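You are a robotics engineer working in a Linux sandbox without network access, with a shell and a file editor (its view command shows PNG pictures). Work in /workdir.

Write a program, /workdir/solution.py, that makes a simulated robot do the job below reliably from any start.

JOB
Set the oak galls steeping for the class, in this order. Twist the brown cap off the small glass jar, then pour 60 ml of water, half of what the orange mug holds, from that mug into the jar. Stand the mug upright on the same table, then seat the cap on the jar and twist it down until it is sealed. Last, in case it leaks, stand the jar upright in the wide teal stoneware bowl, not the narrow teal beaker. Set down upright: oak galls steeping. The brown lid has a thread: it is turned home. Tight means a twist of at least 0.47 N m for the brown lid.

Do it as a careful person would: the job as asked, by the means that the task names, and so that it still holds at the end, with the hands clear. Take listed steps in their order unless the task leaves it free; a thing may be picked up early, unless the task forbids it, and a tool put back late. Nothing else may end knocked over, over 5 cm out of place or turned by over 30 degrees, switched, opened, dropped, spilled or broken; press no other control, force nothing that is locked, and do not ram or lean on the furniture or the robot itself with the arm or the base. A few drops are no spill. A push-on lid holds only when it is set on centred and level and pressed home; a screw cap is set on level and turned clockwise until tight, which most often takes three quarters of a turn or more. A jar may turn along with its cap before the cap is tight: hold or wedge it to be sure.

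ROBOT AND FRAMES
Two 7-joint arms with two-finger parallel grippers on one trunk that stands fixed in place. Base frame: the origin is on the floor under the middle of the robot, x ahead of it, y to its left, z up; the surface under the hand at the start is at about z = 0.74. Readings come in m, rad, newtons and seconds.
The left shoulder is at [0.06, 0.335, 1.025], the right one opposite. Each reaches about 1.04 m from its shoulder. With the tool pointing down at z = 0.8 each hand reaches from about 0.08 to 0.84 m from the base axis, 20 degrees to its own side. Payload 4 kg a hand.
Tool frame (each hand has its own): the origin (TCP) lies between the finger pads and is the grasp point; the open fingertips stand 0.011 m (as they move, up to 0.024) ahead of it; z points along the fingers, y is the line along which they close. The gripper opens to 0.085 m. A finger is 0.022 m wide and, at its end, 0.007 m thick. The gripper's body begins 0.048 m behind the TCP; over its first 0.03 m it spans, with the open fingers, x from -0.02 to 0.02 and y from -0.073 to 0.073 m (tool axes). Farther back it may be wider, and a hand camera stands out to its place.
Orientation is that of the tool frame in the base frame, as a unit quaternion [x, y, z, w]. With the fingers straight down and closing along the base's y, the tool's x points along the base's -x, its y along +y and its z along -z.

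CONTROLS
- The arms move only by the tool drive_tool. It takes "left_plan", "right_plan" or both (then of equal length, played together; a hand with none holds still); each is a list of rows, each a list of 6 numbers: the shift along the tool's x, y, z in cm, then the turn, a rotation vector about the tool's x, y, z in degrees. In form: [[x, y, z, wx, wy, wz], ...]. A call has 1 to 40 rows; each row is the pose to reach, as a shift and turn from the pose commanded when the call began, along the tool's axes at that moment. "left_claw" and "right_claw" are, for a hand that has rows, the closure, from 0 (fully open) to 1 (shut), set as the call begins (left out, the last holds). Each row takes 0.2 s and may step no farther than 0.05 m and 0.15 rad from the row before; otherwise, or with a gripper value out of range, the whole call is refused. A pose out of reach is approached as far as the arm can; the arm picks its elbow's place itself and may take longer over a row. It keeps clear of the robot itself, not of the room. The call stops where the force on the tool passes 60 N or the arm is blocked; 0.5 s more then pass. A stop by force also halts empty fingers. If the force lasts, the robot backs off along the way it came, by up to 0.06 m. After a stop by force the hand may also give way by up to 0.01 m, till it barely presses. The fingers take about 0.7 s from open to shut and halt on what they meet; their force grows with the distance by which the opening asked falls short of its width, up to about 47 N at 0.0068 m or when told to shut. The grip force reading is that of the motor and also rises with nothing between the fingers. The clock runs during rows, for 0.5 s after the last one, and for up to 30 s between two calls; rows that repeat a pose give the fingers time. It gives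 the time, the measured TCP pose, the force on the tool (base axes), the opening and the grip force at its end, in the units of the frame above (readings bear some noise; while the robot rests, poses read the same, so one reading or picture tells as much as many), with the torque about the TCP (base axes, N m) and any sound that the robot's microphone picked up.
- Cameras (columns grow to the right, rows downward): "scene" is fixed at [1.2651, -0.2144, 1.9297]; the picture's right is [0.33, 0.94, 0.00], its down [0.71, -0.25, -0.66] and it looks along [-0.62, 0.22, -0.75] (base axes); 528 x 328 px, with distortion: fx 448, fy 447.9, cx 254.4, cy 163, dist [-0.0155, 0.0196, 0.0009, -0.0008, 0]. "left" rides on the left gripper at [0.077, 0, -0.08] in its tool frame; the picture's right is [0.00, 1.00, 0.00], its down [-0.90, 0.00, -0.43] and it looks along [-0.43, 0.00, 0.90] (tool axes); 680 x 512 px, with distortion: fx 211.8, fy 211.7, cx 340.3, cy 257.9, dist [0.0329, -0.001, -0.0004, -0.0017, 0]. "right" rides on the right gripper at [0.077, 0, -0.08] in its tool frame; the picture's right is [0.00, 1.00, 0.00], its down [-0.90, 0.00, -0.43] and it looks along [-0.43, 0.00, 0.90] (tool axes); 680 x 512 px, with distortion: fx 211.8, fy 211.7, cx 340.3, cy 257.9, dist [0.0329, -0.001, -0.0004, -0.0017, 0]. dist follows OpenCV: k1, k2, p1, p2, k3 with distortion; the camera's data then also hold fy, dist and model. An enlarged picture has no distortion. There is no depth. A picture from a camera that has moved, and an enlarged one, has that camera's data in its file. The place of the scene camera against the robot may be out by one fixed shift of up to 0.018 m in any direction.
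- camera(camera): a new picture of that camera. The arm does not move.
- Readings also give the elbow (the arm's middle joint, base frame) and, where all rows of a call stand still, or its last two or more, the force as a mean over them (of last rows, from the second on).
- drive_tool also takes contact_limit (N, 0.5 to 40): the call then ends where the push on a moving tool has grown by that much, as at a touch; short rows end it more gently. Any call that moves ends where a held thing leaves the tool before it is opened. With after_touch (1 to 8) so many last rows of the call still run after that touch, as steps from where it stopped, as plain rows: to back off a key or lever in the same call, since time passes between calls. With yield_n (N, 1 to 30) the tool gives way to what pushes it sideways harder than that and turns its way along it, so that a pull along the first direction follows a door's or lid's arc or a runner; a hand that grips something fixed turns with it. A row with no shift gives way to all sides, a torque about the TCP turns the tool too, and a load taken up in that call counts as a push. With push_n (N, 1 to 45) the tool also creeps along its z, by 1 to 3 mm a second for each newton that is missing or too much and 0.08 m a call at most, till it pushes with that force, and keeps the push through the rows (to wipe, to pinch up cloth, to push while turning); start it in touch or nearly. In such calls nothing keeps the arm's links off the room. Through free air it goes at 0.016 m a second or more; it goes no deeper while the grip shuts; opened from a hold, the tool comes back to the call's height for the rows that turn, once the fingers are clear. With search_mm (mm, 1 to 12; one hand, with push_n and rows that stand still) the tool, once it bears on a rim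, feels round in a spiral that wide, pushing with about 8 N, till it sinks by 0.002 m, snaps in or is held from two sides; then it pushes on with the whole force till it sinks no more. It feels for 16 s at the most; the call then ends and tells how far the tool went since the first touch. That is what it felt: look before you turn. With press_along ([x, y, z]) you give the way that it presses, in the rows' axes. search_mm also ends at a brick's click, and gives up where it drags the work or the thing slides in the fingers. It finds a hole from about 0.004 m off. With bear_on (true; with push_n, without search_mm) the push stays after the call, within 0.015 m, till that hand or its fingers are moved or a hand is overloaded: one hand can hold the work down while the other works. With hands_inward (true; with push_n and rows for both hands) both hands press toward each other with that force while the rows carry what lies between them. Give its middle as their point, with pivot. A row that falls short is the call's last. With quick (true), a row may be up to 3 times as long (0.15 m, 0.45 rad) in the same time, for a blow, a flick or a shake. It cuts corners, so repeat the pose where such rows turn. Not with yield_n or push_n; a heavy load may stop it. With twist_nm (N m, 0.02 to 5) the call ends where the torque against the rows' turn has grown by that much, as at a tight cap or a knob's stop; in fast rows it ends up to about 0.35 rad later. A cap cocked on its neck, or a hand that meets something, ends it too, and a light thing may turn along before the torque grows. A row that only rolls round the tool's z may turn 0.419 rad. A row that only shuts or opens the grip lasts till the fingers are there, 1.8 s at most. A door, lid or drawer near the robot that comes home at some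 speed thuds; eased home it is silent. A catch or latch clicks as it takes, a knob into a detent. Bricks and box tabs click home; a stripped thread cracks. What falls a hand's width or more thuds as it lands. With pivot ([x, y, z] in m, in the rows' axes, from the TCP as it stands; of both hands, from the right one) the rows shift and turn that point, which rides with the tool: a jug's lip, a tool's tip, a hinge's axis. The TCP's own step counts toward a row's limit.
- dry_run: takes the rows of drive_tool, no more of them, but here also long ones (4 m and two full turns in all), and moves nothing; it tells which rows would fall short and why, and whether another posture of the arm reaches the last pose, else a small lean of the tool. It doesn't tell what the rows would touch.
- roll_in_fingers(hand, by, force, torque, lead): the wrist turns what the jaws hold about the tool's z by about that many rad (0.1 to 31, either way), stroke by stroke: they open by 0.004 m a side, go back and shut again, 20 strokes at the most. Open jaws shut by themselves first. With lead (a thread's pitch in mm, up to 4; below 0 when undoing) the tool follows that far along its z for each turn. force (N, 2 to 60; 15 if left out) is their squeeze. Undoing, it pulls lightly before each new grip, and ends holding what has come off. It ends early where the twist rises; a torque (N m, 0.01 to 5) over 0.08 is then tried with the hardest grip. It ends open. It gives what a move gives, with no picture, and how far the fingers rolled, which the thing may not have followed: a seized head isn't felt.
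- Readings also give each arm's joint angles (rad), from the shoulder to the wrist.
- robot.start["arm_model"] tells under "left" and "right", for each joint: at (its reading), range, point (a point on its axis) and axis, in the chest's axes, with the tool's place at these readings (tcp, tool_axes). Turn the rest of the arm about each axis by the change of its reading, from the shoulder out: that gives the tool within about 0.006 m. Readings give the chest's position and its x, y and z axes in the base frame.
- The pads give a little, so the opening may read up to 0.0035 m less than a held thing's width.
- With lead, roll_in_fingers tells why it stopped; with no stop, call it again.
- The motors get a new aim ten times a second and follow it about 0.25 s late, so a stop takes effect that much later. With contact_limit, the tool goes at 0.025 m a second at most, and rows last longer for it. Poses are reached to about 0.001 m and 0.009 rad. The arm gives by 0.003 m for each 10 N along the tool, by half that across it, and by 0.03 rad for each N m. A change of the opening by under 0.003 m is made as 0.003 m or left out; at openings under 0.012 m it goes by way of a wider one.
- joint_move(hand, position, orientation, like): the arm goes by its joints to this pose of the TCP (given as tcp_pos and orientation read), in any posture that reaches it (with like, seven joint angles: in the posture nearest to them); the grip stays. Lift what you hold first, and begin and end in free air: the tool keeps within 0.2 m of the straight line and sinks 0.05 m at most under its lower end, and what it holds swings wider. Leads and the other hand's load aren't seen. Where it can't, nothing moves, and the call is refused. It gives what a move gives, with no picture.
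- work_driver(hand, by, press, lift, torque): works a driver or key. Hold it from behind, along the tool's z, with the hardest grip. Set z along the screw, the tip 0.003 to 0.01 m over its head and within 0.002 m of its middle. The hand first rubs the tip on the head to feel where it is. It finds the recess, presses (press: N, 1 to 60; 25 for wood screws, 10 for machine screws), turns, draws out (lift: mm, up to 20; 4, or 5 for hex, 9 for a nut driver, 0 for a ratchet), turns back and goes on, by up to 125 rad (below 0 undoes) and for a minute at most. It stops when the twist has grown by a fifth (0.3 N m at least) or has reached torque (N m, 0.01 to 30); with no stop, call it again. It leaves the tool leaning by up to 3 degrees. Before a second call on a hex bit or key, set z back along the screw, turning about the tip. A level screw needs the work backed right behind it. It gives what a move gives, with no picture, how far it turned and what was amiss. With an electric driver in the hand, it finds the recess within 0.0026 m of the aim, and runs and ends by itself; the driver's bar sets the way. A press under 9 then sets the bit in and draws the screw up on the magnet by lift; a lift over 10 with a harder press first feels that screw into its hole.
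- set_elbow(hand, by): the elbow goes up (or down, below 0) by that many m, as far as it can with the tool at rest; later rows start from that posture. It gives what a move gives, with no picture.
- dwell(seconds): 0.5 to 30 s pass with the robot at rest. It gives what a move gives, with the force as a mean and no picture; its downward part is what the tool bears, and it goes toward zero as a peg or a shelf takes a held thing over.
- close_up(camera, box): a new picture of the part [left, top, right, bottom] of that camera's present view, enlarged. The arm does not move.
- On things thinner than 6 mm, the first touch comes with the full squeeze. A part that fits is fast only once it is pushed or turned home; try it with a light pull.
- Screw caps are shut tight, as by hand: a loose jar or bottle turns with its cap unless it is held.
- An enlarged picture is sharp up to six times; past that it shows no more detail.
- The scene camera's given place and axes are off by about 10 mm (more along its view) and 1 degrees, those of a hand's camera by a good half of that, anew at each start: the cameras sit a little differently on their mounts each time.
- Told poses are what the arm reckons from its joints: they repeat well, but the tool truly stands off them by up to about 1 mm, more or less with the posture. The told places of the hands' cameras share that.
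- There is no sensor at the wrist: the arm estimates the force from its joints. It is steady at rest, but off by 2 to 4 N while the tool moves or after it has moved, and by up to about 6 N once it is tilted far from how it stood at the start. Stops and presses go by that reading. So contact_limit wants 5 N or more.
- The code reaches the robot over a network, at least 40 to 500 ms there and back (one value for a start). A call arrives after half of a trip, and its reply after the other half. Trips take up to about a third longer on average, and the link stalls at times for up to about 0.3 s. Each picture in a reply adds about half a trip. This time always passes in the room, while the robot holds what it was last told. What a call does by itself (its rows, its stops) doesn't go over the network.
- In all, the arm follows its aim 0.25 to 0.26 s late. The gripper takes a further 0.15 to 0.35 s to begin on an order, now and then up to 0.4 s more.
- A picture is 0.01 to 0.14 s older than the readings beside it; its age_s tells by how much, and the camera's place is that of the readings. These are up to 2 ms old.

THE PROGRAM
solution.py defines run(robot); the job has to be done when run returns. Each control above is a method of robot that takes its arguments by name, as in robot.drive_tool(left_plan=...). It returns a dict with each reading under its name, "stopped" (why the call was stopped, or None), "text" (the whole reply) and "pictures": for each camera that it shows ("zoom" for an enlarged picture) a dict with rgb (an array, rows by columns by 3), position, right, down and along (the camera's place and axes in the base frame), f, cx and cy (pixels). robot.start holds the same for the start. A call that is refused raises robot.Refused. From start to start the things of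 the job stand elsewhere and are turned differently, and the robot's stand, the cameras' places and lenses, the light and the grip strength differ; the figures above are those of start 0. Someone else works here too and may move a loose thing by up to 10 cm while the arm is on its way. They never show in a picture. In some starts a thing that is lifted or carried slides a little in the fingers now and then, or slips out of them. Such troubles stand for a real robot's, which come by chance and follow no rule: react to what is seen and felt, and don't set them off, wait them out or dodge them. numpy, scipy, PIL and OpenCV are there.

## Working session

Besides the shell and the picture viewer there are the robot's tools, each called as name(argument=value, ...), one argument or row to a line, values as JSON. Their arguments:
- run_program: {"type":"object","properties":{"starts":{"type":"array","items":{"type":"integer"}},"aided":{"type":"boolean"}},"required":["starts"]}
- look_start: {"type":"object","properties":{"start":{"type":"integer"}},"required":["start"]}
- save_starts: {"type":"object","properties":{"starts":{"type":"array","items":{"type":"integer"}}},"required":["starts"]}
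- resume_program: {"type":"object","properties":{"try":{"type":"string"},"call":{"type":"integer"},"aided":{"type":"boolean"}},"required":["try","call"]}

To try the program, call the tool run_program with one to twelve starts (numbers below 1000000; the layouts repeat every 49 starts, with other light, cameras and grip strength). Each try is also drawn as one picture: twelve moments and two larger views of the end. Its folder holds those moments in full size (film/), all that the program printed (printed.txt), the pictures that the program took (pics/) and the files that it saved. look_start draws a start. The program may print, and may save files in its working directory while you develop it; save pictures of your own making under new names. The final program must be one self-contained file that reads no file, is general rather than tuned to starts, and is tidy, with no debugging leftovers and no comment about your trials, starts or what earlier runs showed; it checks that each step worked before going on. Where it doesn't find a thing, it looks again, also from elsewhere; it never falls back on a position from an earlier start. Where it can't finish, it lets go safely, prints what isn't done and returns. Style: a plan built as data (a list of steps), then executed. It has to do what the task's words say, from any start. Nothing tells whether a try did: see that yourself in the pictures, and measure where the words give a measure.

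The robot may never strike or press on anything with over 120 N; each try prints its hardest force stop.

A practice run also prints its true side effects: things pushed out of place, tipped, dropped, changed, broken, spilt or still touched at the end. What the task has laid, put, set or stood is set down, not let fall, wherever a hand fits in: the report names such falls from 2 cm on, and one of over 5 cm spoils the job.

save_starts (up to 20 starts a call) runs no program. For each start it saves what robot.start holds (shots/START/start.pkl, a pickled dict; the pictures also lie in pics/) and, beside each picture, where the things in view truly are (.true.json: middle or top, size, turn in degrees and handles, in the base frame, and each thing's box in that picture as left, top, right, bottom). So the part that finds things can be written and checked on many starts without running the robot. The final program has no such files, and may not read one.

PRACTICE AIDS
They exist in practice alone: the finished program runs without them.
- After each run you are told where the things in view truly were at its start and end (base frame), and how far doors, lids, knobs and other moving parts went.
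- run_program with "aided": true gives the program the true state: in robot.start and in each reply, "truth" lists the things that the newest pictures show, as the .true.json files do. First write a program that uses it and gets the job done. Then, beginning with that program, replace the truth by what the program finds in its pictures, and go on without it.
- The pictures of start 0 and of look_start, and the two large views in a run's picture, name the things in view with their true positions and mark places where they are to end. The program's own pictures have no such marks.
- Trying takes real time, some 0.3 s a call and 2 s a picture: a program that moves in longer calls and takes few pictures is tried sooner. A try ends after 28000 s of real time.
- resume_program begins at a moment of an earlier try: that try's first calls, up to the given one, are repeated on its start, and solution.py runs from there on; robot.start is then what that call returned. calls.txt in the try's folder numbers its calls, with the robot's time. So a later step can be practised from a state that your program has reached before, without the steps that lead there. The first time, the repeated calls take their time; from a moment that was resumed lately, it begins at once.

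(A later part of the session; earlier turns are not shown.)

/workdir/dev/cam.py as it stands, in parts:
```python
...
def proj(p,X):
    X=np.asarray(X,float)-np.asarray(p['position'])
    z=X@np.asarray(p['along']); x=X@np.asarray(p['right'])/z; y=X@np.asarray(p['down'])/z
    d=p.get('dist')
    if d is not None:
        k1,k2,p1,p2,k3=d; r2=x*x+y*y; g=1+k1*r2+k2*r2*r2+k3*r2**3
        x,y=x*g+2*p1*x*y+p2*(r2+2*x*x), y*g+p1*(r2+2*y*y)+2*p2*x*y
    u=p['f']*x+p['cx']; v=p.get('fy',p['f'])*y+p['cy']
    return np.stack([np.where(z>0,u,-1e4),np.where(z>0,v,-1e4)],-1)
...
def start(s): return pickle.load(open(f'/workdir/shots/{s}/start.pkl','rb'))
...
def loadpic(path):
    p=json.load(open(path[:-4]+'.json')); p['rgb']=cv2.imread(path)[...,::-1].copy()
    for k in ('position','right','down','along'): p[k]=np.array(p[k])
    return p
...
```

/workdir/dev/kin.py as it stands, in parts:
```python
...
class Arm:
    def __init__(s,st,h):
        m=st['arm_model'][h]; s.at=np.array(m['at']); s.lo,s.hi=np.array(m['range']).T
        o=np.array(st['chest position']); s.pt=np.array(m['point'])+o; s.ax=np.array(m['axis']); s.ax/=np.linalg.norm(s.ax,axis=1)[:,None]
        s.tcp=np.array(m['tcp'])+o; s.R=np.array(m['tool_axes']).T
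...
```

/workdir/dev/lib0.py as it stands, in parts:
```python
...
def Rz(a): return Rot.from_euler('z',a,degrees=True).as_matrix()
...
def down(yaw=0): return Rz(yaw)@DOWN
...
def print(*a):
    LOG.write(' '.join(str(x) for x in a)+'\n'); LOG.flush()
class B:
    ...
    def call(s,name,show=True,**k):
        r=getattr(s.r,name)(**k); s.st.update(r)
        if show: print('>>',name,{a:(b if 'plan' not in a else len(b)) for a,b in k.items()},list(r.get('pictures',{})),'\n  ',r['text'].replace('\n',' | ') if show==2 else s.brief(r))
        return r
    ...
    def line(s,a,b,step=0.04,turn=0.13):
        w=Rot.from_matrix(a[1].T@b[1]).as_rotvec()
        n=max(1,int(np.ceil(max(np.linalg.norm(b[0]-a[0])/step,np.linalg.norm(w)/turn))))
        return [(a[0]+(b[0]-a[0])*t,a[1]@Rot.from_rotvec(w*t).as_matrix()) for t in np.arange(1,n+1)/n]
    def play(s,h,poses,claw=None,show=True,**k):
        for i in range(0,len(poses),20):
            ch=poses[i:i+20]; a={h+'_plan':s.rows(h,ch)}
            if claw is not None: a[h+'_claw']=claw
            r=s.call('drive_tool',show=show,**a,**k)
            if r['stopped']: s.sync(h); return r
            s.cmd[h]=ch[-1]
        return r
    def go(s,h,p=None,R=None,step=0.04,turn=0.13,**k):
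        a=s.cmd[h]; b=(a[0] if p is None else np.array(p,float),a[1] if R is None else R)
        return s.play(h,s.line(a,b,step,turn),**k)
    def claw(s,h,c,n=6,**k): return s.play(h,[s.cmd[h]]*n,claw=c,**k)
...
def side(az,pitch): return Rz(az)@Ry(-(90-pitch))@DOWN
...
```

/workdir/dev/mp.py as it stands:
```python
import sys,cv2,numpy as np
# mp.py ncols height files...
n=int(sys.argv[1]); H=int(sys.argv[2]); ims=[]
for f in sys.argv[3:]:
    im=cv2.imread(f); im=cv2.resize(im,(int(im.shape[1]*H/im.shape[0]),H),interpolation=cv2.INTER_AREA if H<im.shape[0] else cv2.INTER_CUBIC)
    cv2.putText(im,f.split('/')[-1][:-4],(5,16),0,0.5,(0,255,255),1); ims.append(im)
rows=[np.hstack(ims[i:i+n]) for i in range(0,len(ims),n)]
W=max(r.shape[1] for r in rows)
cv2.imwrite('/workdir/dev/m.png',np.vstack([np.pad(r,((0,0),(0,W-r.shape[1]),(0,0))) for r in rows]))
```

View /workdir/dev/m.png

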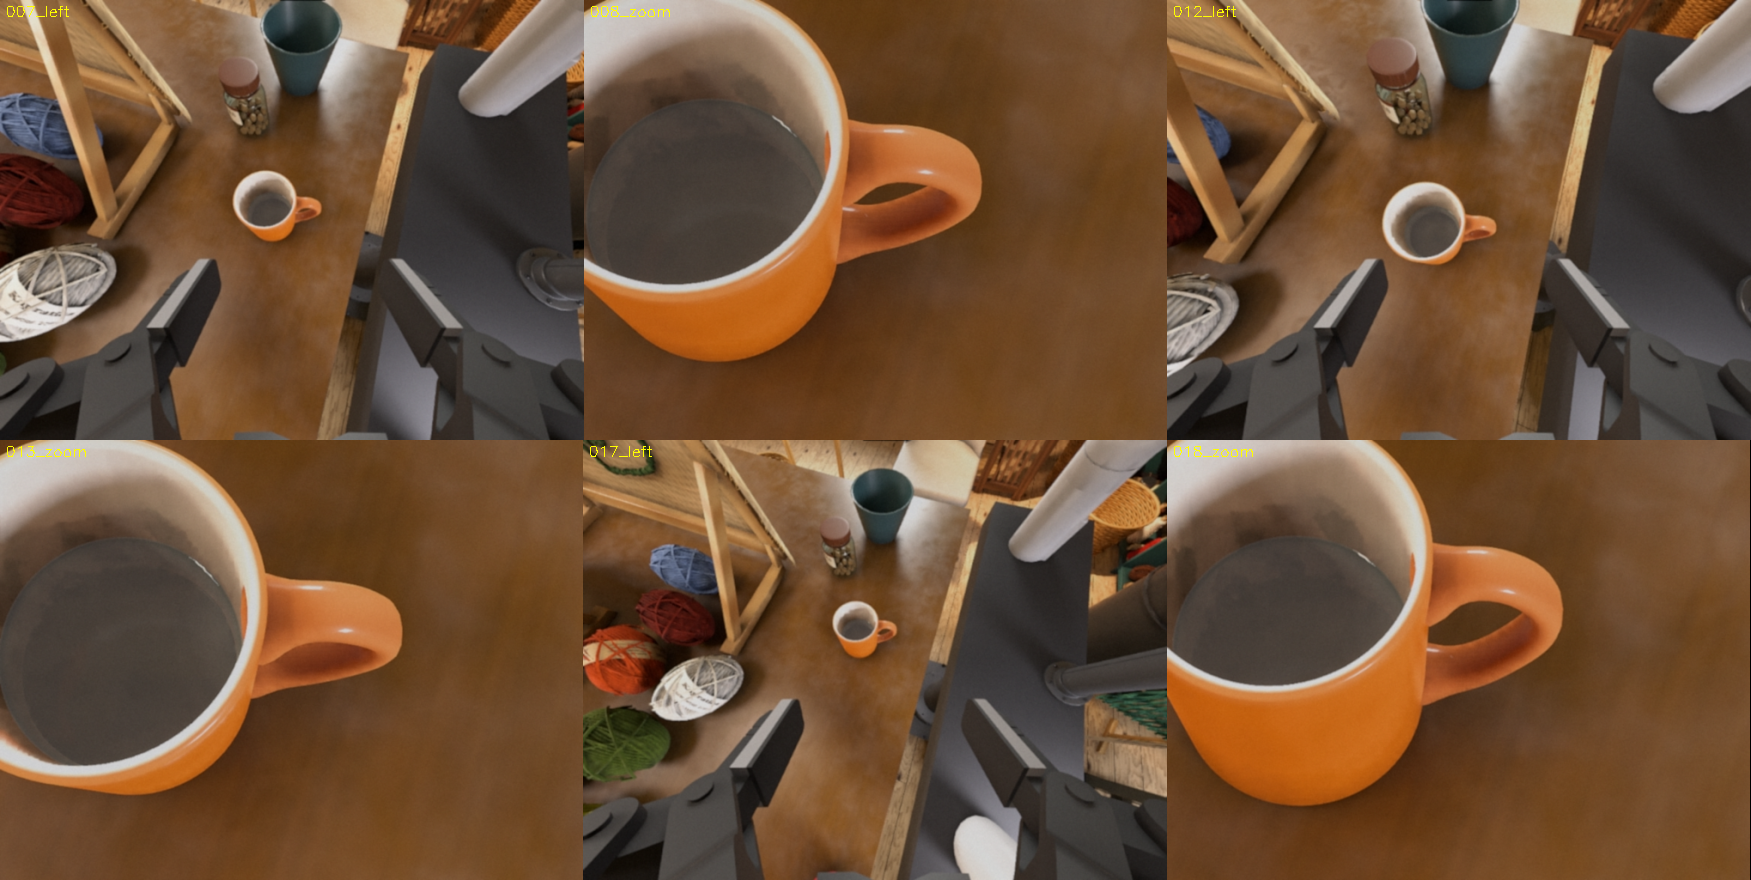

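```bash
cd /workdir; python3 - <<'EOF'
import sys; sys.path.insert(0,'dev')
from cam import *
M=np.array([0.37796,0.05119,0]); a=np.radians(-161); u=np.array([np.cos(a),np.sin(a),0]); n=np.array([-u[1],u[0],0])
out=[]
for f,off in (('018_zoom',0),('018_zoom',-0.006),('008_zoom',0)):
    p=loadpic(f'runs/015_start10/pics/{f}.png')
    rs=np.arange(0.02,0.095,0.00015); zs=np.arange(0.85,0.735,-0.00015)
    R,Z=np.meshgrid(rs,zs); X=M+R[...,None]*u+Z[...,None]*np.array([0,0,1])+off*n
    uv=proj(p,X).astype(np.float32); im=cv2.remap(p['rgb'],uv[...,0],uv[...,1],cv2.INTER_LINEAR)[...,::-1].copy()
    for r in np.arange(0.02,0.095,0.01): x=int((r-0.02)/0.00015); cv2.line(im,(x,0),(x,999),(0,255,0),1); cv2.putText(im,'%d'%round(r*1000),(x,12),0,0.4,(0,255,255),1)
    for z in np.arange(0.74,0.85,0.01): y=int((0.85-z)/0.00015); cv2.line(im,(0,y),(999,y),(0,255,0),1); cv2.putText(im,'%d'%round(z*1000),(0,y),0,0.4,(0,255,255),1)
    out.append(im); print(p['position'],n)
cv2.imwrite('dev/m.png',np.hstack(out))
EOF
```

```text
[0.2893 0.1872 1.1414] [ 0.32556815 -0.94551858  0.        ]
[0.2893 0.1872 1.1414] [ 0.32556815 -0.94551858  0.        ]
[0.3108 0.1244 1.0668] [ 0.32556815 -0.94551858  0.        ]
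```

View /workdir/dev/m.png

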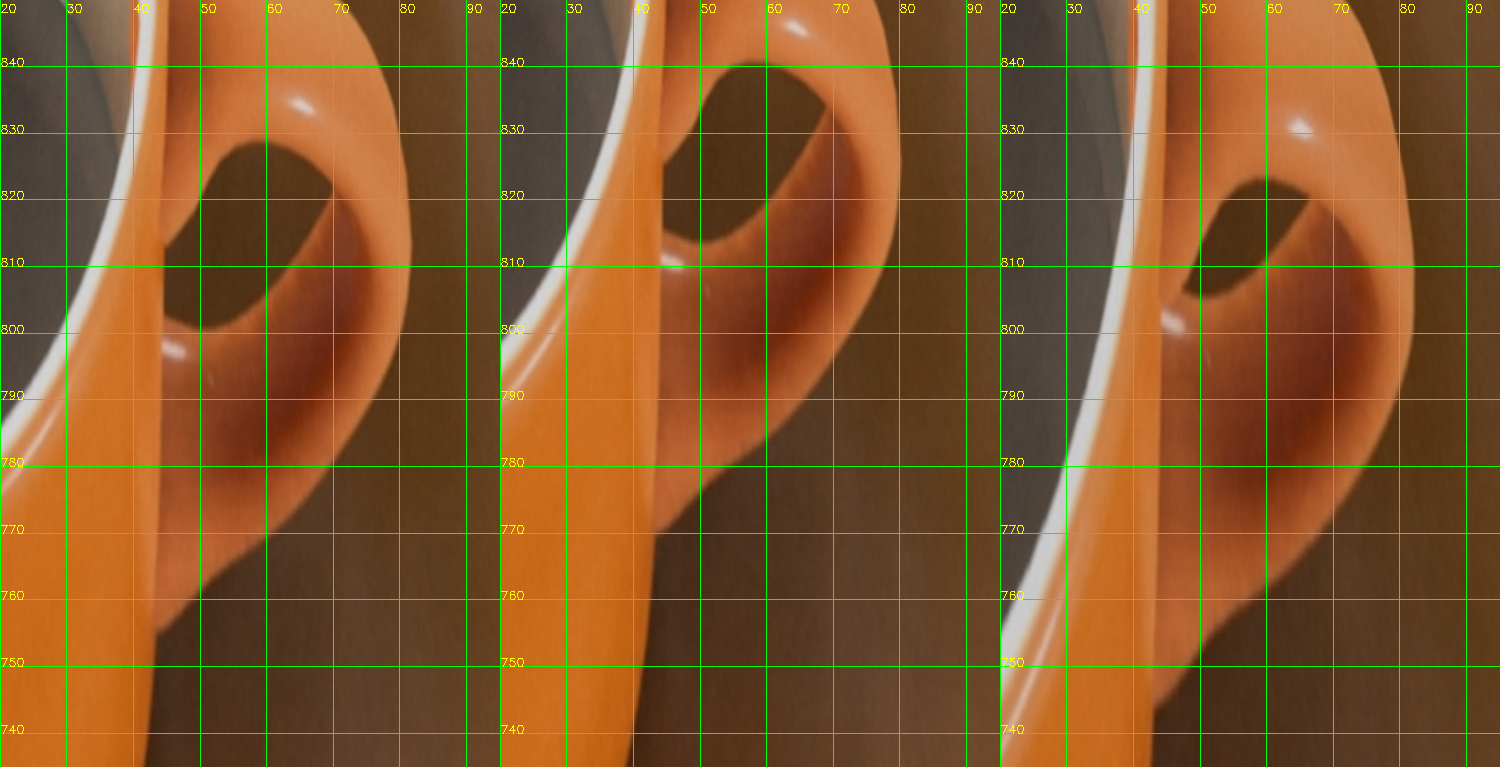

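```bash
cd /workdir; cat > dev/e11.py <<'EOF'
def run(robot):
    b=B(robot)
    J=np.array([0.392,-0.102,0])
    LIP=np.array([0.039,0,-0.0255])
    L=J+[0,OFF,0.838+HT]
    def pose(t,L):
        R=side(-90,90-t); return (L-R@LIP,R)
    def arc(t): return pose(t,L+[0,0,0.12*max(0,1-(t/56)**2)])
    b.go('right',[0.30,-0.33,1.0],show=0)
    b.go('left',arc(0)[0],step=0.02,show=0)
    b.play('left',[arc(t) for t in np.arange(3,55,3)]+[arc(54)]*2,show=0)
    b.call('camera',camera='left',show=0)
    b.play('left',[arc(t) for t in np.linspace(54,END,N+1)[1:]],show=0)
    for k in range(6):
        b.call('camera',camera='left',show=0); print(b.st['time'])
        b.call('dwell',seconds=0.5,show=0)
    b.play('left',[arc(t) for t in np.arange(END-6,40,-6)],show=0)
    b.call('camera',camera='left',show=0)
    b.play('left',[arc(t) for t in np.arange(39,-1,-3)],show=0)
    b.go('left',arc(0)[0]+[0,0.25,0],step=0.02,show=0)
    b.call('camera',camera='left',show=0)
    b.call('close_up',camera='left',box=[270,190,410,330],show=0)
EOF
(cat dev/lib0.py dev/e11.py; echo "OFF,HT,END,N=-0.004,0.014,74,5") > solution.py
```

```text
(no output)
```

resume_program(
  try="014_start2",
  call=74,
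)

```text
start 2: the program ran to its end; ended at 155 s after 23 calls; force stops 0; side effects: none; picture: runs/016_start2/film.png
truly, at the start (base frame, m): oak gall jar middle [0.389, -0.165, 0.789], turned 134.0 degrees; mug middle [0.381, 0.256, 0.787], turned -63.0 degrees; stoneware bowl middle [0.468, -0.372, 0.786], turned -127.0 degrees; brown lid middle [0.389, -0.165, 0.834], turned 134.0 degrees; yarn ball middle [0.66, 0.192, 0.78], turned -120.0 degrees
truly, at the end (base frame, m): oak gall jar middle [0.392, -0.102, 0.789], turned 135.0 degrees; mug middle [0.38, 0.262, 0.787], turned -71.0 degrees; stoneware bowl middle [0.468, -0.372, 0.786], turned -127.0 degrees; brown lid middle [0.301, -0.248, 0.747], turned 73.0 degrees; yarn ball middle [0.66, 0.192, 0.78], turned -120.0 degrees; yarn ball middle [0.325, 0.43, 0.78], turned -100.0 degrees; yarn ball middle [0.78, 0.086, 0.78], turned 160.0 degrees; yarn ball middle [0.727, 0.307, 0.78], turned 160.0 degrees
```

```bash
cd /workdir; cat runs/016_start2/log.txt; python3 dev/mp.py 5 290 $(ls runs/016_start2/pics/*.png | tail -10)
```

```text
139.0
140.2
141.4
142.5
143.7
144.8
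```

View /workdir/dev/m.png

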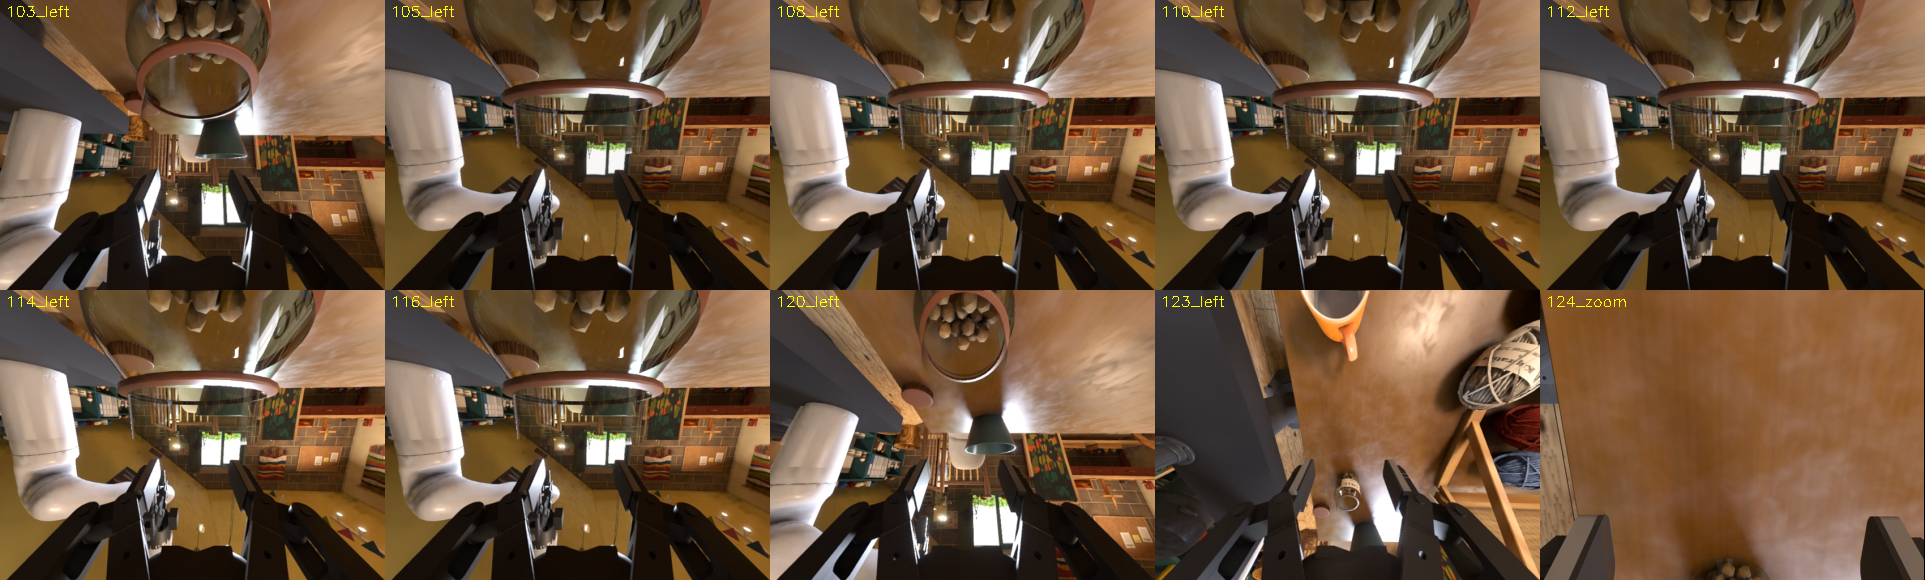

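```bash
cd /workdir; cat >> dev/lib0.py <<'EOF'
def over(az,pitch): return side(az,pitch)@Rz(180)
def helpers(b):
    def tr(n): return [t for t in b.st['truth'] if n in t['name']][0]
    def mug(): t=tr('mug'); return np.array(t['centre'])-0.019*Rz(t['yaw'])[:,0]
    def look(h,X,half=0.06):
        p=b.call('camera',camera=h,show=0)['pictures'][h]
        d=np.array(X)-p['position']; z=d@p['along']; u=p['cx']+p['f']*(d@p['right'])/z; v=p['cy']+p['f']*(d@p['down'])/z; w=p['f']*half/z
        b.call('close_up',camera=h,box=[int(max(0,u-w*1.33)),int(max(0,v-w)),int(min(680,u+w*1.33)),int(min(512,v+w))],show=0)
    def spin(h,p,y0,y1,**k):
        p0=b.cmd[h][0]; n=int(np.ceil(max(abs(y1-y0)/k.pop('deg',15),np.linalg.norm(p-p0)/k.pop('step',0.03))))
        return b.play(h,[(p0+(np.array(p)-p0)*t,down(y0+(y1-y0)*t)) for t in np.arange(1,n+1)/n],**k)
    return tr,mug,look,spin
EOF
cat > dev/e12.py <<'EOF'
def run(robot):
    b=B(robot); tr,mug,look,spin=helpers(b)
    S=np.array(tr('jar')['centre'])*[1,1,0]; ZC=0.8485
    def m(h): return f"F{b.st[h+'_contact_force']} M{b.st[h+'_moment']} z{b.st[h+'_tcp_pos'][2]} w{b.st[h+'_grip_width']}"
    b.go('left',[0.38,0.25,1.05],down(0),show=0)
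    spin('left',np.array([0.38,0.25,1.05]),0,270,show=0,deg=20)
    b.go('right',S+[0,0,1.0],down(-90),show=0)
    R=side(-90,30); ax=R[:,2]; G=S+[0,0,0.779]-0.008*ax
    b.go('left',G-0.05*ax+[0,0.0,0.12],R,show=0)
    b.go('left',G-0.05*ax,R,step=0.03,show=0)
    b.go('left',G,R,step=0.015,contact_limit=8,show=0)
    b.claw('left',1,show=0)
    b.go('right',S+[0,0,0.89],show=0)
    spin('right',S+[0,0,0.89],-90,-140,show=0)
    b.go('right',S+[0,0,ZC],step=0.015,contact_limit=8,show=0)
    z=ZC
    for k in range(5):
        b.claw('right',1,n=4,show=0)
        for a in (-140,-90):
            z+=0.003*50/360
            spin('right',S+[0,0,z],a,a+50,show=0,deg=8); print(k,m('right'),m('left'),tr('lid')['centre'],tr('lid')['yaw'],tr('lid')['tilt'],tr('jar')['yaw'])
        if k==4: break
        b.claw('right',0.15,n=3,show=0)
        spin('right',S+[0,0,z],-40,-140,show=0,deg=20)
    b.go('right',S+[0,0,z+0.03],step=0.005,show=0,contact_limit=6); print('up',m('right'),tr('lid'),tr('jar'))
    C=np.array([0.32,-0.27,0])
    b.go('right',C+[0,0,z+0.03],step=0.02,show=0)
    b.go('right',C+[0,0,0.78],step=0.02,show=0)
    b.go('right',C+[0,0,0.755],step=0.004,contact_limit=6); print(tr('lid'))
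    b.claw('right',0.1,show=0)
    b.go('right',C+[0,-0.05,1.0],show=0)
    b.claw('left',0,show=0)
    b.go('left',G-0.05*ax,R,step=0.015,show=0)
    b.go('left',G-0.05*ax+[0,0.0,0.12],R,show=0)
    b.go('left',[0.38,0.25,1.0],down(270),show=0)
    M=mug()*[1,1,0]; hd=tr('mug')['yaw']%360
    b.go('left',M+[0,0,0.87],down(hd),show=0)
    b.go('left',M+[0,0,0.81],step=0.02,contact_limit=8,show=0); b.claw('left',0.22,show=0)
    b.go('left',M+[0,0,0.813],show=0)
    Q=np.array([0.42,0.05,0])
    spin('left',Q+[0,0,0.813],hd,180,deg=6,step=0.015,show=0)
    b.go('left',Q+[0,0,0.81],show=0); b.claw('left',0,show=0)
    b.go('left',Q+[0,0,0.90],show=0); print(mug(),tr('mug'))
    spin('left',Q+[0,0.1,0.95],180,90,show=0)
    R=over(-90,10)
    b.go('left',Q+[-0.02,0,0.90]-0.10*R[:,2],R); print(b.st['left_joint angles'])
    b.go('left',Q+[-0.02,0,0.795]-0.07*R[:,2],R); print(b.st['left_joint angles'])
    b.play('left',[b.cmd['left']]*2,show=0); look('left',Q+[-0.03,0,0.79],0.065)
    b.go('left',Q+[-0.02,0,0.795]-0.16*R[:,2],R); print(b.st['left_joint angles'])
    b.play('left',[b.cmd['left']]*2,show=0); look('left',Q+[-0.03,0,0.79],0.065)
EOF
cat dev/lib0.py dev/e12.py > solution.py
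```

```text
(no output)
```

run_program(
  starts=[14],
  aided=true,
)

```text
start 14: the program crashed; ended at 112 s after 52 calls; force stops 0; side effects: none; picture: runs/017_start14/film.png
truly, at the start (base frame, m): oak gall jar middle [0.431, -0.117, 0.789], turned 166.0 degrees; mug middle [0.331, 0.215, 0.787], turned -91.0 degrees; stoneware bowl middle [0.602, -0.295, 0.786], turned -117.0 degrees; brown lid middle [0.431, -0.117, 0.834], turned 166.0 degrees; yarn ball middle [0.66, 0.192, 0.78], turned -120.0 degrees
truly, at the end (base frame, m): oak gall jar middle [0.43, -0.117, 0.789], turned 165.0 degrees; mug middle [0.401, 0.05, 0.787], turned -180.0 degrees; stoneware bowl middle [0.602, -0.295, 0.786], turned -117.0 degrees; brown lid middle [0.321, -0.271, 0.747], turned -52.0 degrees; yarn ball middle [0.66, 0.192, 0.78], turned -120.0 degrees; yarn ball middle [0.78, 0.086, 0.78], turned 160.0 degrees; yarn ball middle [0.325, 0.43, 0.78], turned -100.0 degrees; yarn ball middle [0.727, 0.307, 0.78], turned 160.0 degrees; yarn ball middle [0.822, -0.02, 0.78], turned 180.0 degrees; yarn ball middle [0.812, 0.191, 0.78], turned 130.0 degrees
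Traceback (most recent call last):
  File "solution.py", line 107, in run
    spin('left',Q+[0,0.1,0.95],180,90,show=0)
    ~~~~^^^^^^^^^^^^^^^^^^^^^^^^^^^^^^^^^^^^^
  File "solution.py", line 62, in spin
    return b.play(h,[(p0+(np.array(p)-p0)*t,down(y0+(y1-y0)*t)) for t in np.arange(1,n+1)/n],**k)
           ~~~~~~^^^^^^^^^^^^^^^^^^^^^^^^^^^^^^^^^^^^^^^^^^^^^^^^^^^^^^^^^^^^^^^^^^^^^^^^^^^^^^^^
  File "solution.py", line 34, in play
    r=s.call('drive_tool',show=show,**a,**k)
  File "solution.py", line 18, in call
    r=getattr(s.r,name)(**k); s.st.update(r)
Refused: row 1 steps farther than a row can; nothing moved
```

```bash
cd /workdir; cut -c1-260 runs/017_start14/log.txt; tail -1 runs/017_start14/calls.txt; python3 dev/mp.py 2 440 $(ls runs/017_start14/pics/*.png | tail -4)
```

```text
0 F[-2.0, 1.0, 1.8] M[0.23, 0.41, -0.12] z0.8498 w0.0589 F[-0.8, -2.4, 6.2] M[0.74, -0.17, 0.22] z0.7839 w0.0673 [0.431, -0.118, 0.835] -145.0 0 165.0
0 F[-5.5, 1.4, 4.0] M[-0.38, -0.1, -0.09] z0.8503 w0.0589 F[-0.2, -3.0, 6.8] M[0.99, -0.02, 0.13] z0.7839 w0.0673 [0.431, -0.118, 0.835] -95.0 0 165.0
1 F[-4.1, 0.3, -0.3] M[0.24, -0.15, -0.14] z0.8504 w0.0593 F[0.5, -2.0, 5.9] M[0.64, 0.15, 0.22] z0.7839 w0.0673 [0.431, -0.117, 0.836] -45.0 0 165.0
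1 F[-5.4, 3.0, 3.2] M[-0.13, -0.31, -0.1] z0.8511 w0.0593 F[1.5, -2.3, 5.8] M[0.67, 0.22, 0.12] z0.7839 w0.0673 [0.431, -0.118, 0.836] 5.0 0 165.0
2 F[-5.1, 2.9, 3.9] M[-0.07, -0.32, -0.18] z0.8511 w0.0593 F[0.2, -0.7, 6.5] M[0.71, 0.15, 0.09] z0.7839 w0.0673 [0.43, -0.117, 0.837] 55.0 0 165.0
2 F[-4.0, 2.0, 1.1] M[0.03, -0.05, -0.07] z0.8517 w0.0593 F[1.6, -1.6, 6.0] M[0.66, 0.19, 0.15] z0.7839 w0.0673 [0.431, -0.118, 0.837] 105.0 0 165.0
3 F[-3.9, 1.7, 3.8] M[-0.15, -0.36, 0.08] z0.8512 w0.0597 F[0.3, 0.1, 6.8] M[0.72, 0.08, 0.16] z0.7839 w0.0673 [0.431, -0.118, 0.837] 156.0 1 165.0
3 F[-3.5, 4.2, 3.4] M[-0.3, -0.05, -0.07] z0.8515 w0.0597 F[0.9, -0.8, 7.2] M[0.76, 0.13, 0.18] z0.7839 w0.0673 [0.431, -0.118, 0.838] -154.0 1 165.0
4 F[-4.7, 3.2, 1.0] M[-0.21, -0.41, 0.09] z0.852 w0.0597 F[0.4, -0.1, 7.7] M[0.74, 0.11, 0.16] z0.7839 w0.0673 [0.431, -0.117, 0.837] -102.0 0 165.0
4 F[-4.7, 0.9, 1.7] M[0.09, -0.31, -0.06] z0.853 w0.0597 F[0.5, 0.0, 7.6] M[0.74, 0.15, 0.16] z0.7839 w0.0673 [0.431, -0.118, 0.838] -52.0 0 165.0
up F[-3.6, 0.6, 1.9] M[-0.07, -0.55, -0.02] z0.883 w0.0597 {'name': 'brown lid', 'centre': [0.433, -0.117, 0.868], 'size': [0.06, 0.059, 0.015], 'yaw': -53.0, 'tilt': 0, 'foot_top_z': [0.86, 0.876]} {'name': 'oak gall jar', 'centre': [0.43, -0.117, 0.789], 'si
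>> drive_tool {'right_plan': 7, 'contact_limit': 6} [] 
   l:[0.4311, -0.1101, 0.7837] F[-0.3, -0.2, 5.6] M[0.74, 0.1, 0.13] w0.0673 g49.1 r:[0.3204, -0.2698, 0.7627] F[-2.5, 1.7, 1.9] M[-0.18, -0.36, 0.04] w0.0597 g49.6 t82.9 stop=stopped in row 7 (right hand): the force on the tool changed by as much as was asked
{'name': 'brown lid', 'centre': [0.321, -0.271, 0.748], 'size': [0.06, 0.059, 0.015], 'yaw': -52.0, 'tilt': 0, 'foot_top_z': [0.74, 0.755]}
[0.42  0.05  0.787] {'name': 'mug', 'centre': [0.401, 0.05, 0.787], 'size': [0.116, 0.078, 0.095], 'yaw': -180.0, 'tilt': 0, 'foot_top_z': [0.74, 0.835], 'handles': [[0.347, 0.049, 0.795]]}
51 112.0 s drive_tool
```

View /workdir/dev/m.png

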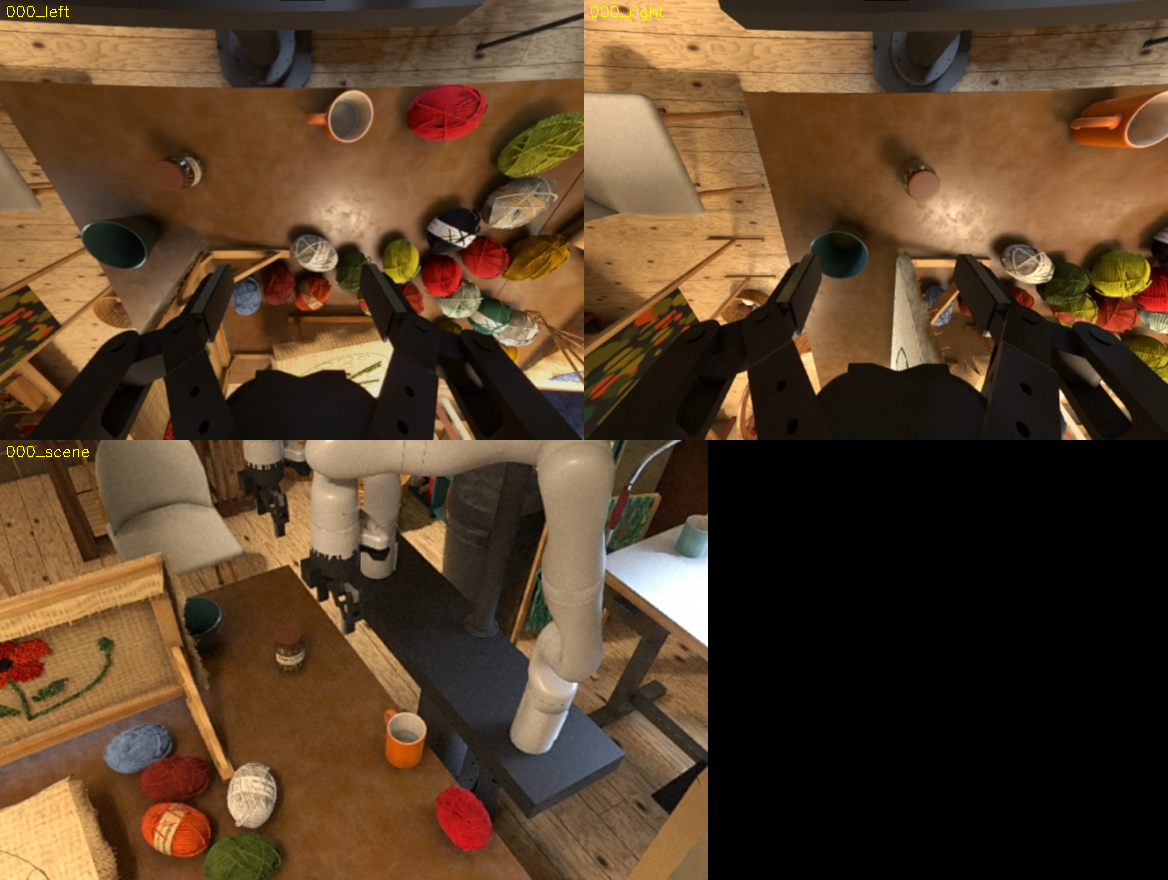

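```bash
cd /workdir; cat > dev/e13.py <<'EOF'
def run(robot):
    b=B(robot); tr,mug,look,spin=helpers(b)
    Q=np.array([0.42,0.05,0])
    b.go('left',Q+[0,0.1,0.95],down(90),show=0)
    R=over(-90,10)
    b.go('left',Q+[-0.02,0,0.90]-0.10*R[:,2],R); print(b.st['left_joint angles'])
    b.go('left',Q+[-0.02,0,0.795]-0.07*R[:,2],R); print(b.st['left_joint angles'])
    b.play('left',[b.cmd['left']]*2,show=0); look('left',Q+[-0.03,0,0.79],0.065)
    R=over(-90,0)
    b.go('left',Q+[-0.02,0,0.795]-0.10*R[:,2],R); print(b.st['left_joint angles'])
    b.play('left',[b.cmd['left']]*2,show=0); look('left',Q+[-0.03,0,0.79],0.065)
EOF
cat dev/lib0.py dev/e13.py > solution.py
```

```text
(no output)
```

resume_program(
  try="017_start14",
  call=51,
  aided=true,
)

```text
start 14: the program ran to its end; ended at 125 s after 10 calls; force stops 0; side effects: none; picture: runs/018_start14/film.png
truly, at the start (base frame, m): oak gall jar middle [0.431, -0.117, 0.789], turned 166.0 degrees; mug middle [0.331, 0.215, 0.787], turned -91.0 degrees; stoneware bowl middle [0.602, -0.295, 0.786], turned -117.0 degrees; brown lid middle [0.431, -0.117, 0.834], turned 166.0 degrees; yarn ball middle [0.66, 0.192, 0.78], turned -120.0 degrees
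truly, at the end (base frame, m): oak gall jar middle [0.43, -0.117, 0.789], turned 165.0 degrees; mug middle [0.401, 0.05, 0.787], turned -180.0 degrees; stoneware bowl middle [0.602, -0.295, 0.786], turned -117.0 degrees; brown lid middle [0.321, -0.271, 0.747], turned -52.0 degrees; yarn ball middle [0.66, 0.192, 0.78], turned -120.0 degrees; yarn ball middle [0.318, 0.43, 0.78], turned -100.0 degrees; yarn ball middle [0.727, 0.307, 0.78], turned 160.0 degrees; yarn ball middle [0.78, 0.086, 0.78], turned 160.0 degrees; yarn ball middle [0.812, 0.191, 0.78], turned 130.0 degrees; yarn ball middle [0.688, 0.437, 0.78], turned 180.0 degrees; yarn ball middle [0.822, -0.02, 0.78], turned 180.0 degrees
```

```bash
cd /workdir; cut -c1-200 runs/018_start14/log.txt; tail -1 runs/018_start14/calls.txt; python3 dev/mp.py 2 440 $(ls runs/018_start14/pics/*.png | tail -4)
```

```text
>> drive_tool {'left_plan': 11} [] 
   l:[0.4008, 0.1489, 0.9177] F[-2.6, -0.4, 3.0] M[0.8, -0.02, 0.38] w0.0851 g0.0 r:[0.3203, -0.3196, 1.0005] F[-0.7, 1.2, 1.9] M[-0.1, -0.13, -0.02] w0.0771 g0.0 t118.5 stop=None
[-0.319, 0.908, 0.042, 2.133, -1.211, 1.464, 3.056]
>> drive_tool {'left_plan': 3} [] 
   l:[0.4, 0.1191, 0.8074] F[-1.3, -1.3, 2.9] M[0.82, 0.13, 0.34] w0.0851 g0.0 r:[0.3202, -0.3198, 1.0] F[-0.3, 1.1, 2.3] M[-0.07, -0.07, -0.11] w0.0771 g0.0 t120.0 stop=None
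[-0.653, 1.323, -0.496, 2.042, -1.058, 0.892, 3.06]
>> drive_tool {'left_plan': 2} [] 
   l:[0.4037, 0.1364, 0.8062] F[-0.5, -0.2, 3.0] M[0.76, 0.21, -0.15] w0.0851 g0.1 r:[0.3203, -0.3196, 1.0] F[0.5, 0.8, 2.8] M[-0.07, 0.06, 0.04] w0.0771 g0.1 t123.1 stop=stopped in row 2 (left hand):
[-0.737, 1.421, -0.531, 1.965, -0.925, 0.951, 3.002]
61 124.9 s close_up
```

View /workdir/dev/m.png

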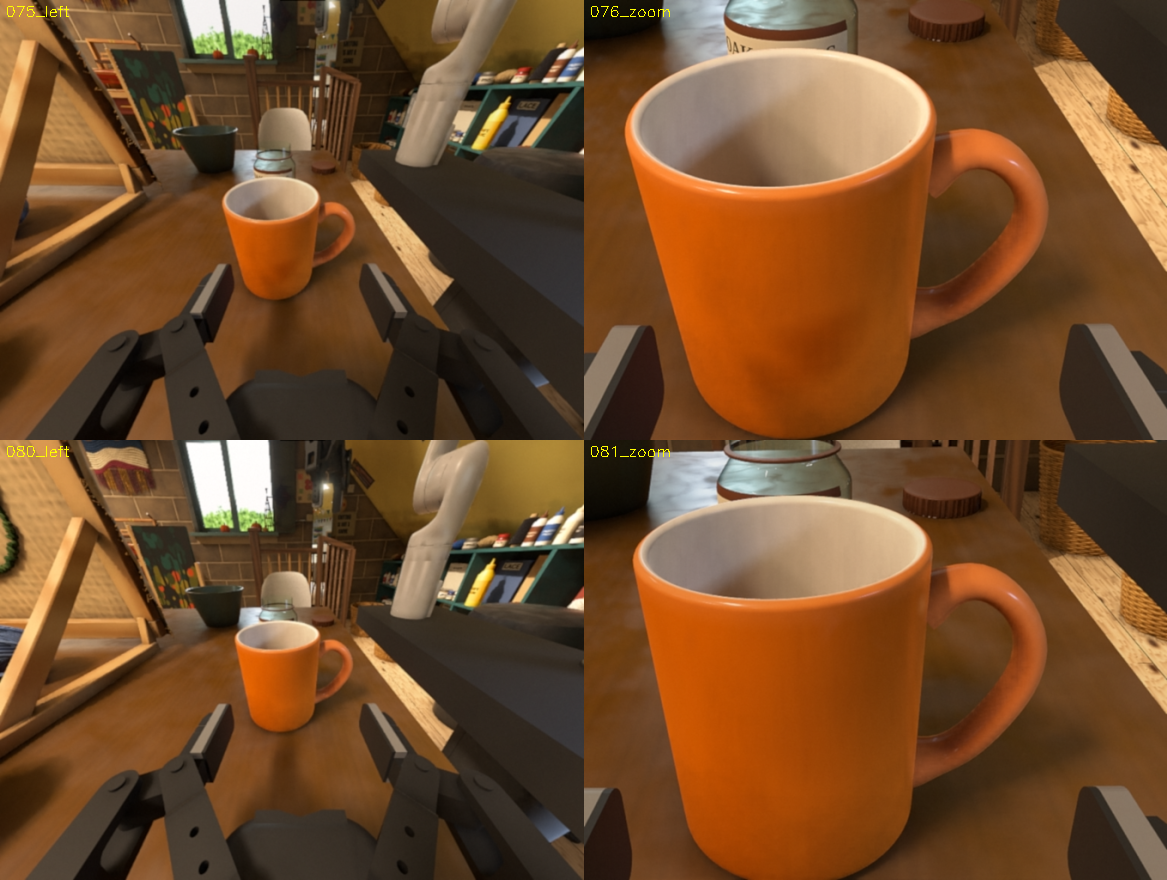

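```bash
cd /workdir; python3 - <<'EOF'
import sys; sys.path.insert(0,'dev')
from cam import *
M=np.array([0.42,0.05,0]); u=np.array([-1.,0,0]); n=np.array([0,1.,0])
out=[]
for f,off in (('081_zoom',0),('076_zoom',0)):
    p=loadpic(f'runs/018_start14/pics/{f}.png')
    rs=np.arange(-0.05,0.085,0.00017); zs=np.arange(0.85,0.73,-0.00017)
    R,Z=np.meshgrid(rs,zs); X=M+R[...,None]*u+Z[...,None]*np.array([0,0,1])+off*n
    uv=proj(p,X).astype(np.float32); im=cv2.remap(p['rgb'],uv[...,0],uv[...,1],cv2.INTER_LINEAR)[...,::-1].copy()
    for r in np.arange(-0.05,0.085,0.01): x=int((r+0.05)/0.00017); cv2.line(im,(x,0),(x,999),(0,255,0),1); cv2.putText(im,'%d'%round(r*1000),(x,12),0,0.4,(0,255,255),1)
    for z in np.arange(0.74,0.85,0.01): y=int((0.85-z)/0.00017); cv2.line(im,(0,y),(999,y),(0,255,0),1); cv2.putText(im,'%d'%round(z*1000),(0,y),0,0.4,(0,255,255),1)
    out.append(im); print(p['position'],n)
cv2.imwrite('dev/m.png',np.hstack(out))
st=start(0); print(st['arm_model']['left']['range'],st['arm_model']['right']['range'])
EOF
```

```text
[0.4024 0.2112 0.8892] [0. 1. 0.]
[0.3995 0.1844 0.8967] [0. 1. 0.]
[[-3.05433, 3.05433], [-2.19911, 2.19911], [-3.05433, 3.05433], [0.03491, 2.53073], [-3.05433, 3.05433], [-2.04204, 2.04204], [-3.05433, 3.05433]] [[-3.05433, 3.05433], [-2.19911, 2.19911], [-3.05433, 3.05433], [0.03491, 2.53073], [-3.05433, 3.05433], [-2.04204, 2.04204], [-3.05433, 3.05433]]
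```

View /workdir/dev/m.png

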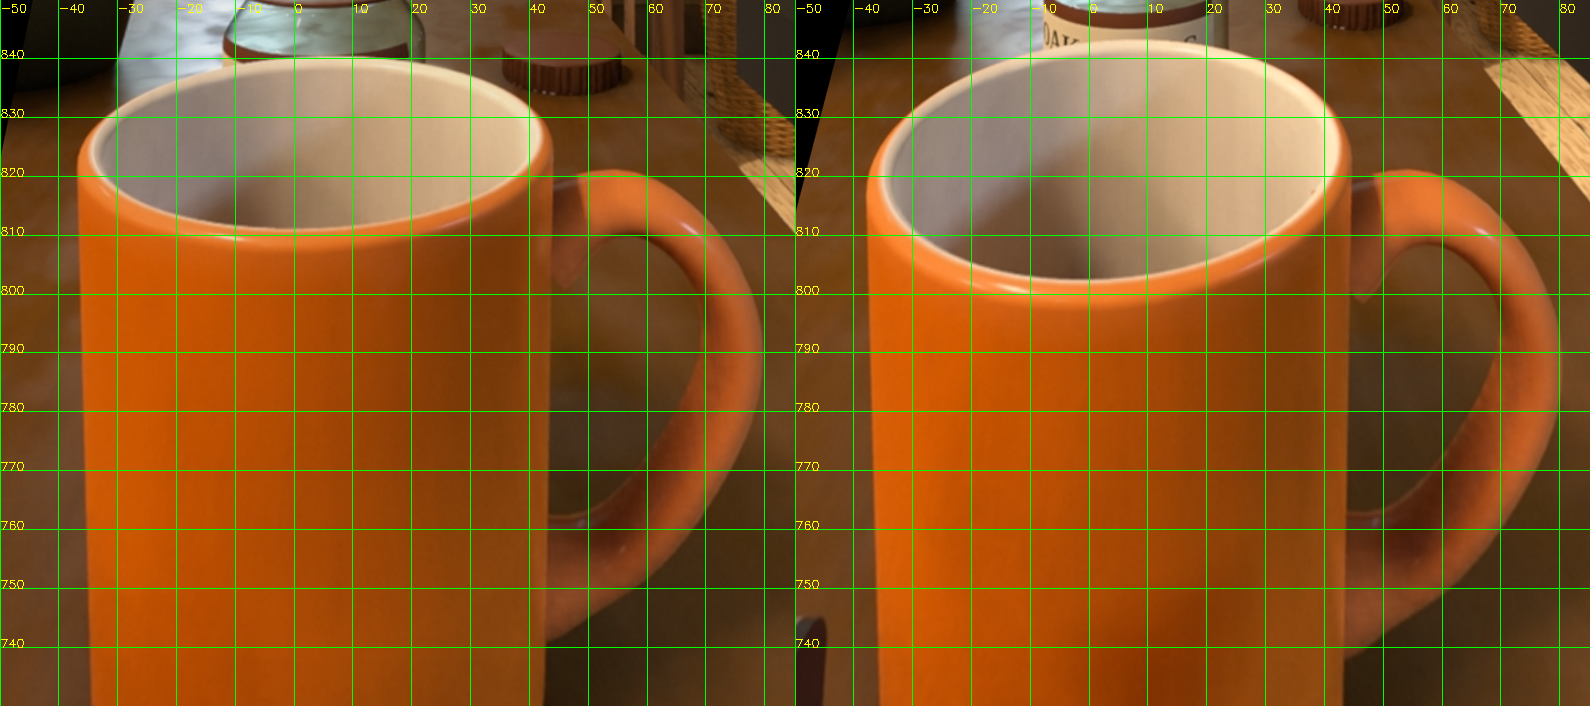

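```bash
cd /workdir; cat > dev/e14.py <<'EOF'
def run(robot):
    b=B(robot); tr,mug,look,spin=helpers(b)
    Q=np.array([0.42,0.05,0])
    b.go('left',Q+[0,0.1,0.95],down(90),show=0)
    R=over(-90,15); ax=R[:,2]; G=Q+[0,0,0.793]-0.003*ax
    b.go('left',G+[0,0,0.10]-0.065*ax,R,show=0); print(b.st['left_joint angles'],b.st['left_elbow'])
    b.go('left',G-0.065*ax,R); print(b.st['left_joint angles'],b.st['left_elbow'])
    b.go('left',G,R,step=0.005,contact_limit=6); print(mug(),tr('mug'))
    look('left',Q+[-0.02,0,0.81],0.06)
    b.claw('left',0.22); print(mug(),tr('mug'))
    look('left',Q+[-0.02,0,0.81],0.06)
    b.go('left',G+[0,0,0.03],R,step=0.01); print(mug(),tr('mug'))
    b.claw('left',0.0); print(mug(),tr('mug'))
    look('left',Q+[-0.02,0,0.84],0.06)
    b.claw('left',0.22); print(mug(),tr('mug'))
    b.go('left',G,R,step=0.005,contact_limit=6); print(mug(),tr('mug'))
    b.claw('left',0.0); b.go('left',G,R); b.claw('left',0.22); print(mug(),tr('mug'))
EOF
cat dev/lib0.py dev/e14.py > solution.py
```

```text
(no output)
```

resume_program(
  try="017_start14",
  call=51,
  aided=true,
)

```text
start 14: the program ran to its end; ended at 144 s after 18 calls; force stops 0; side effects: mug is still touched; picture: runs/019_start14/film.png
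truly, at the start (base frame, m): oak gall jar middle [0.431, -0.117, 0.789], turned 166.0 degrees; mug middle [0.331, 0.215, 0.787], turned -91.0 degrees; stoneware bowl middle [0.602, -0.295, 0.786], turned -117.0 degrees; brown lid middle [0.431, -0.117, 0.834], turned 166.0 degrees; yarn ball middle [0.66, 0.192, 0.78], turned -120.0 degrees
truly, at the end (base frame, m): oak gall jar middle [0.43, -0.117, 0.789], turned 165.0 degrees; mug middle [0.401, 0.05, 0.787], turned -166.0 degrees; stoneware bowl middle [0.602, -0.295, 0.786], turned -117.0 degrees; brown lid middle [0.321, -0.271, 0.747], turned -52.0 degrees; yarn ball middle [0.66, 0.192, 0.78], turned -120.0 degrees; yarn ball middle [0.78, 0.086, 0.78], turned 160.0 degrees; yarn ball middle [0.325, 0.43, 0.78], turned -100.0 degrees; yarn ball middle [0.727, 0.307, 0.78], turned 160.0 degrees; yarn ball middle [0.822, -0.02, 0.78], turned 180.0 degrees; yarn ball middle [0.812, 0.191, 0.78], turned 130.0 degrees
```

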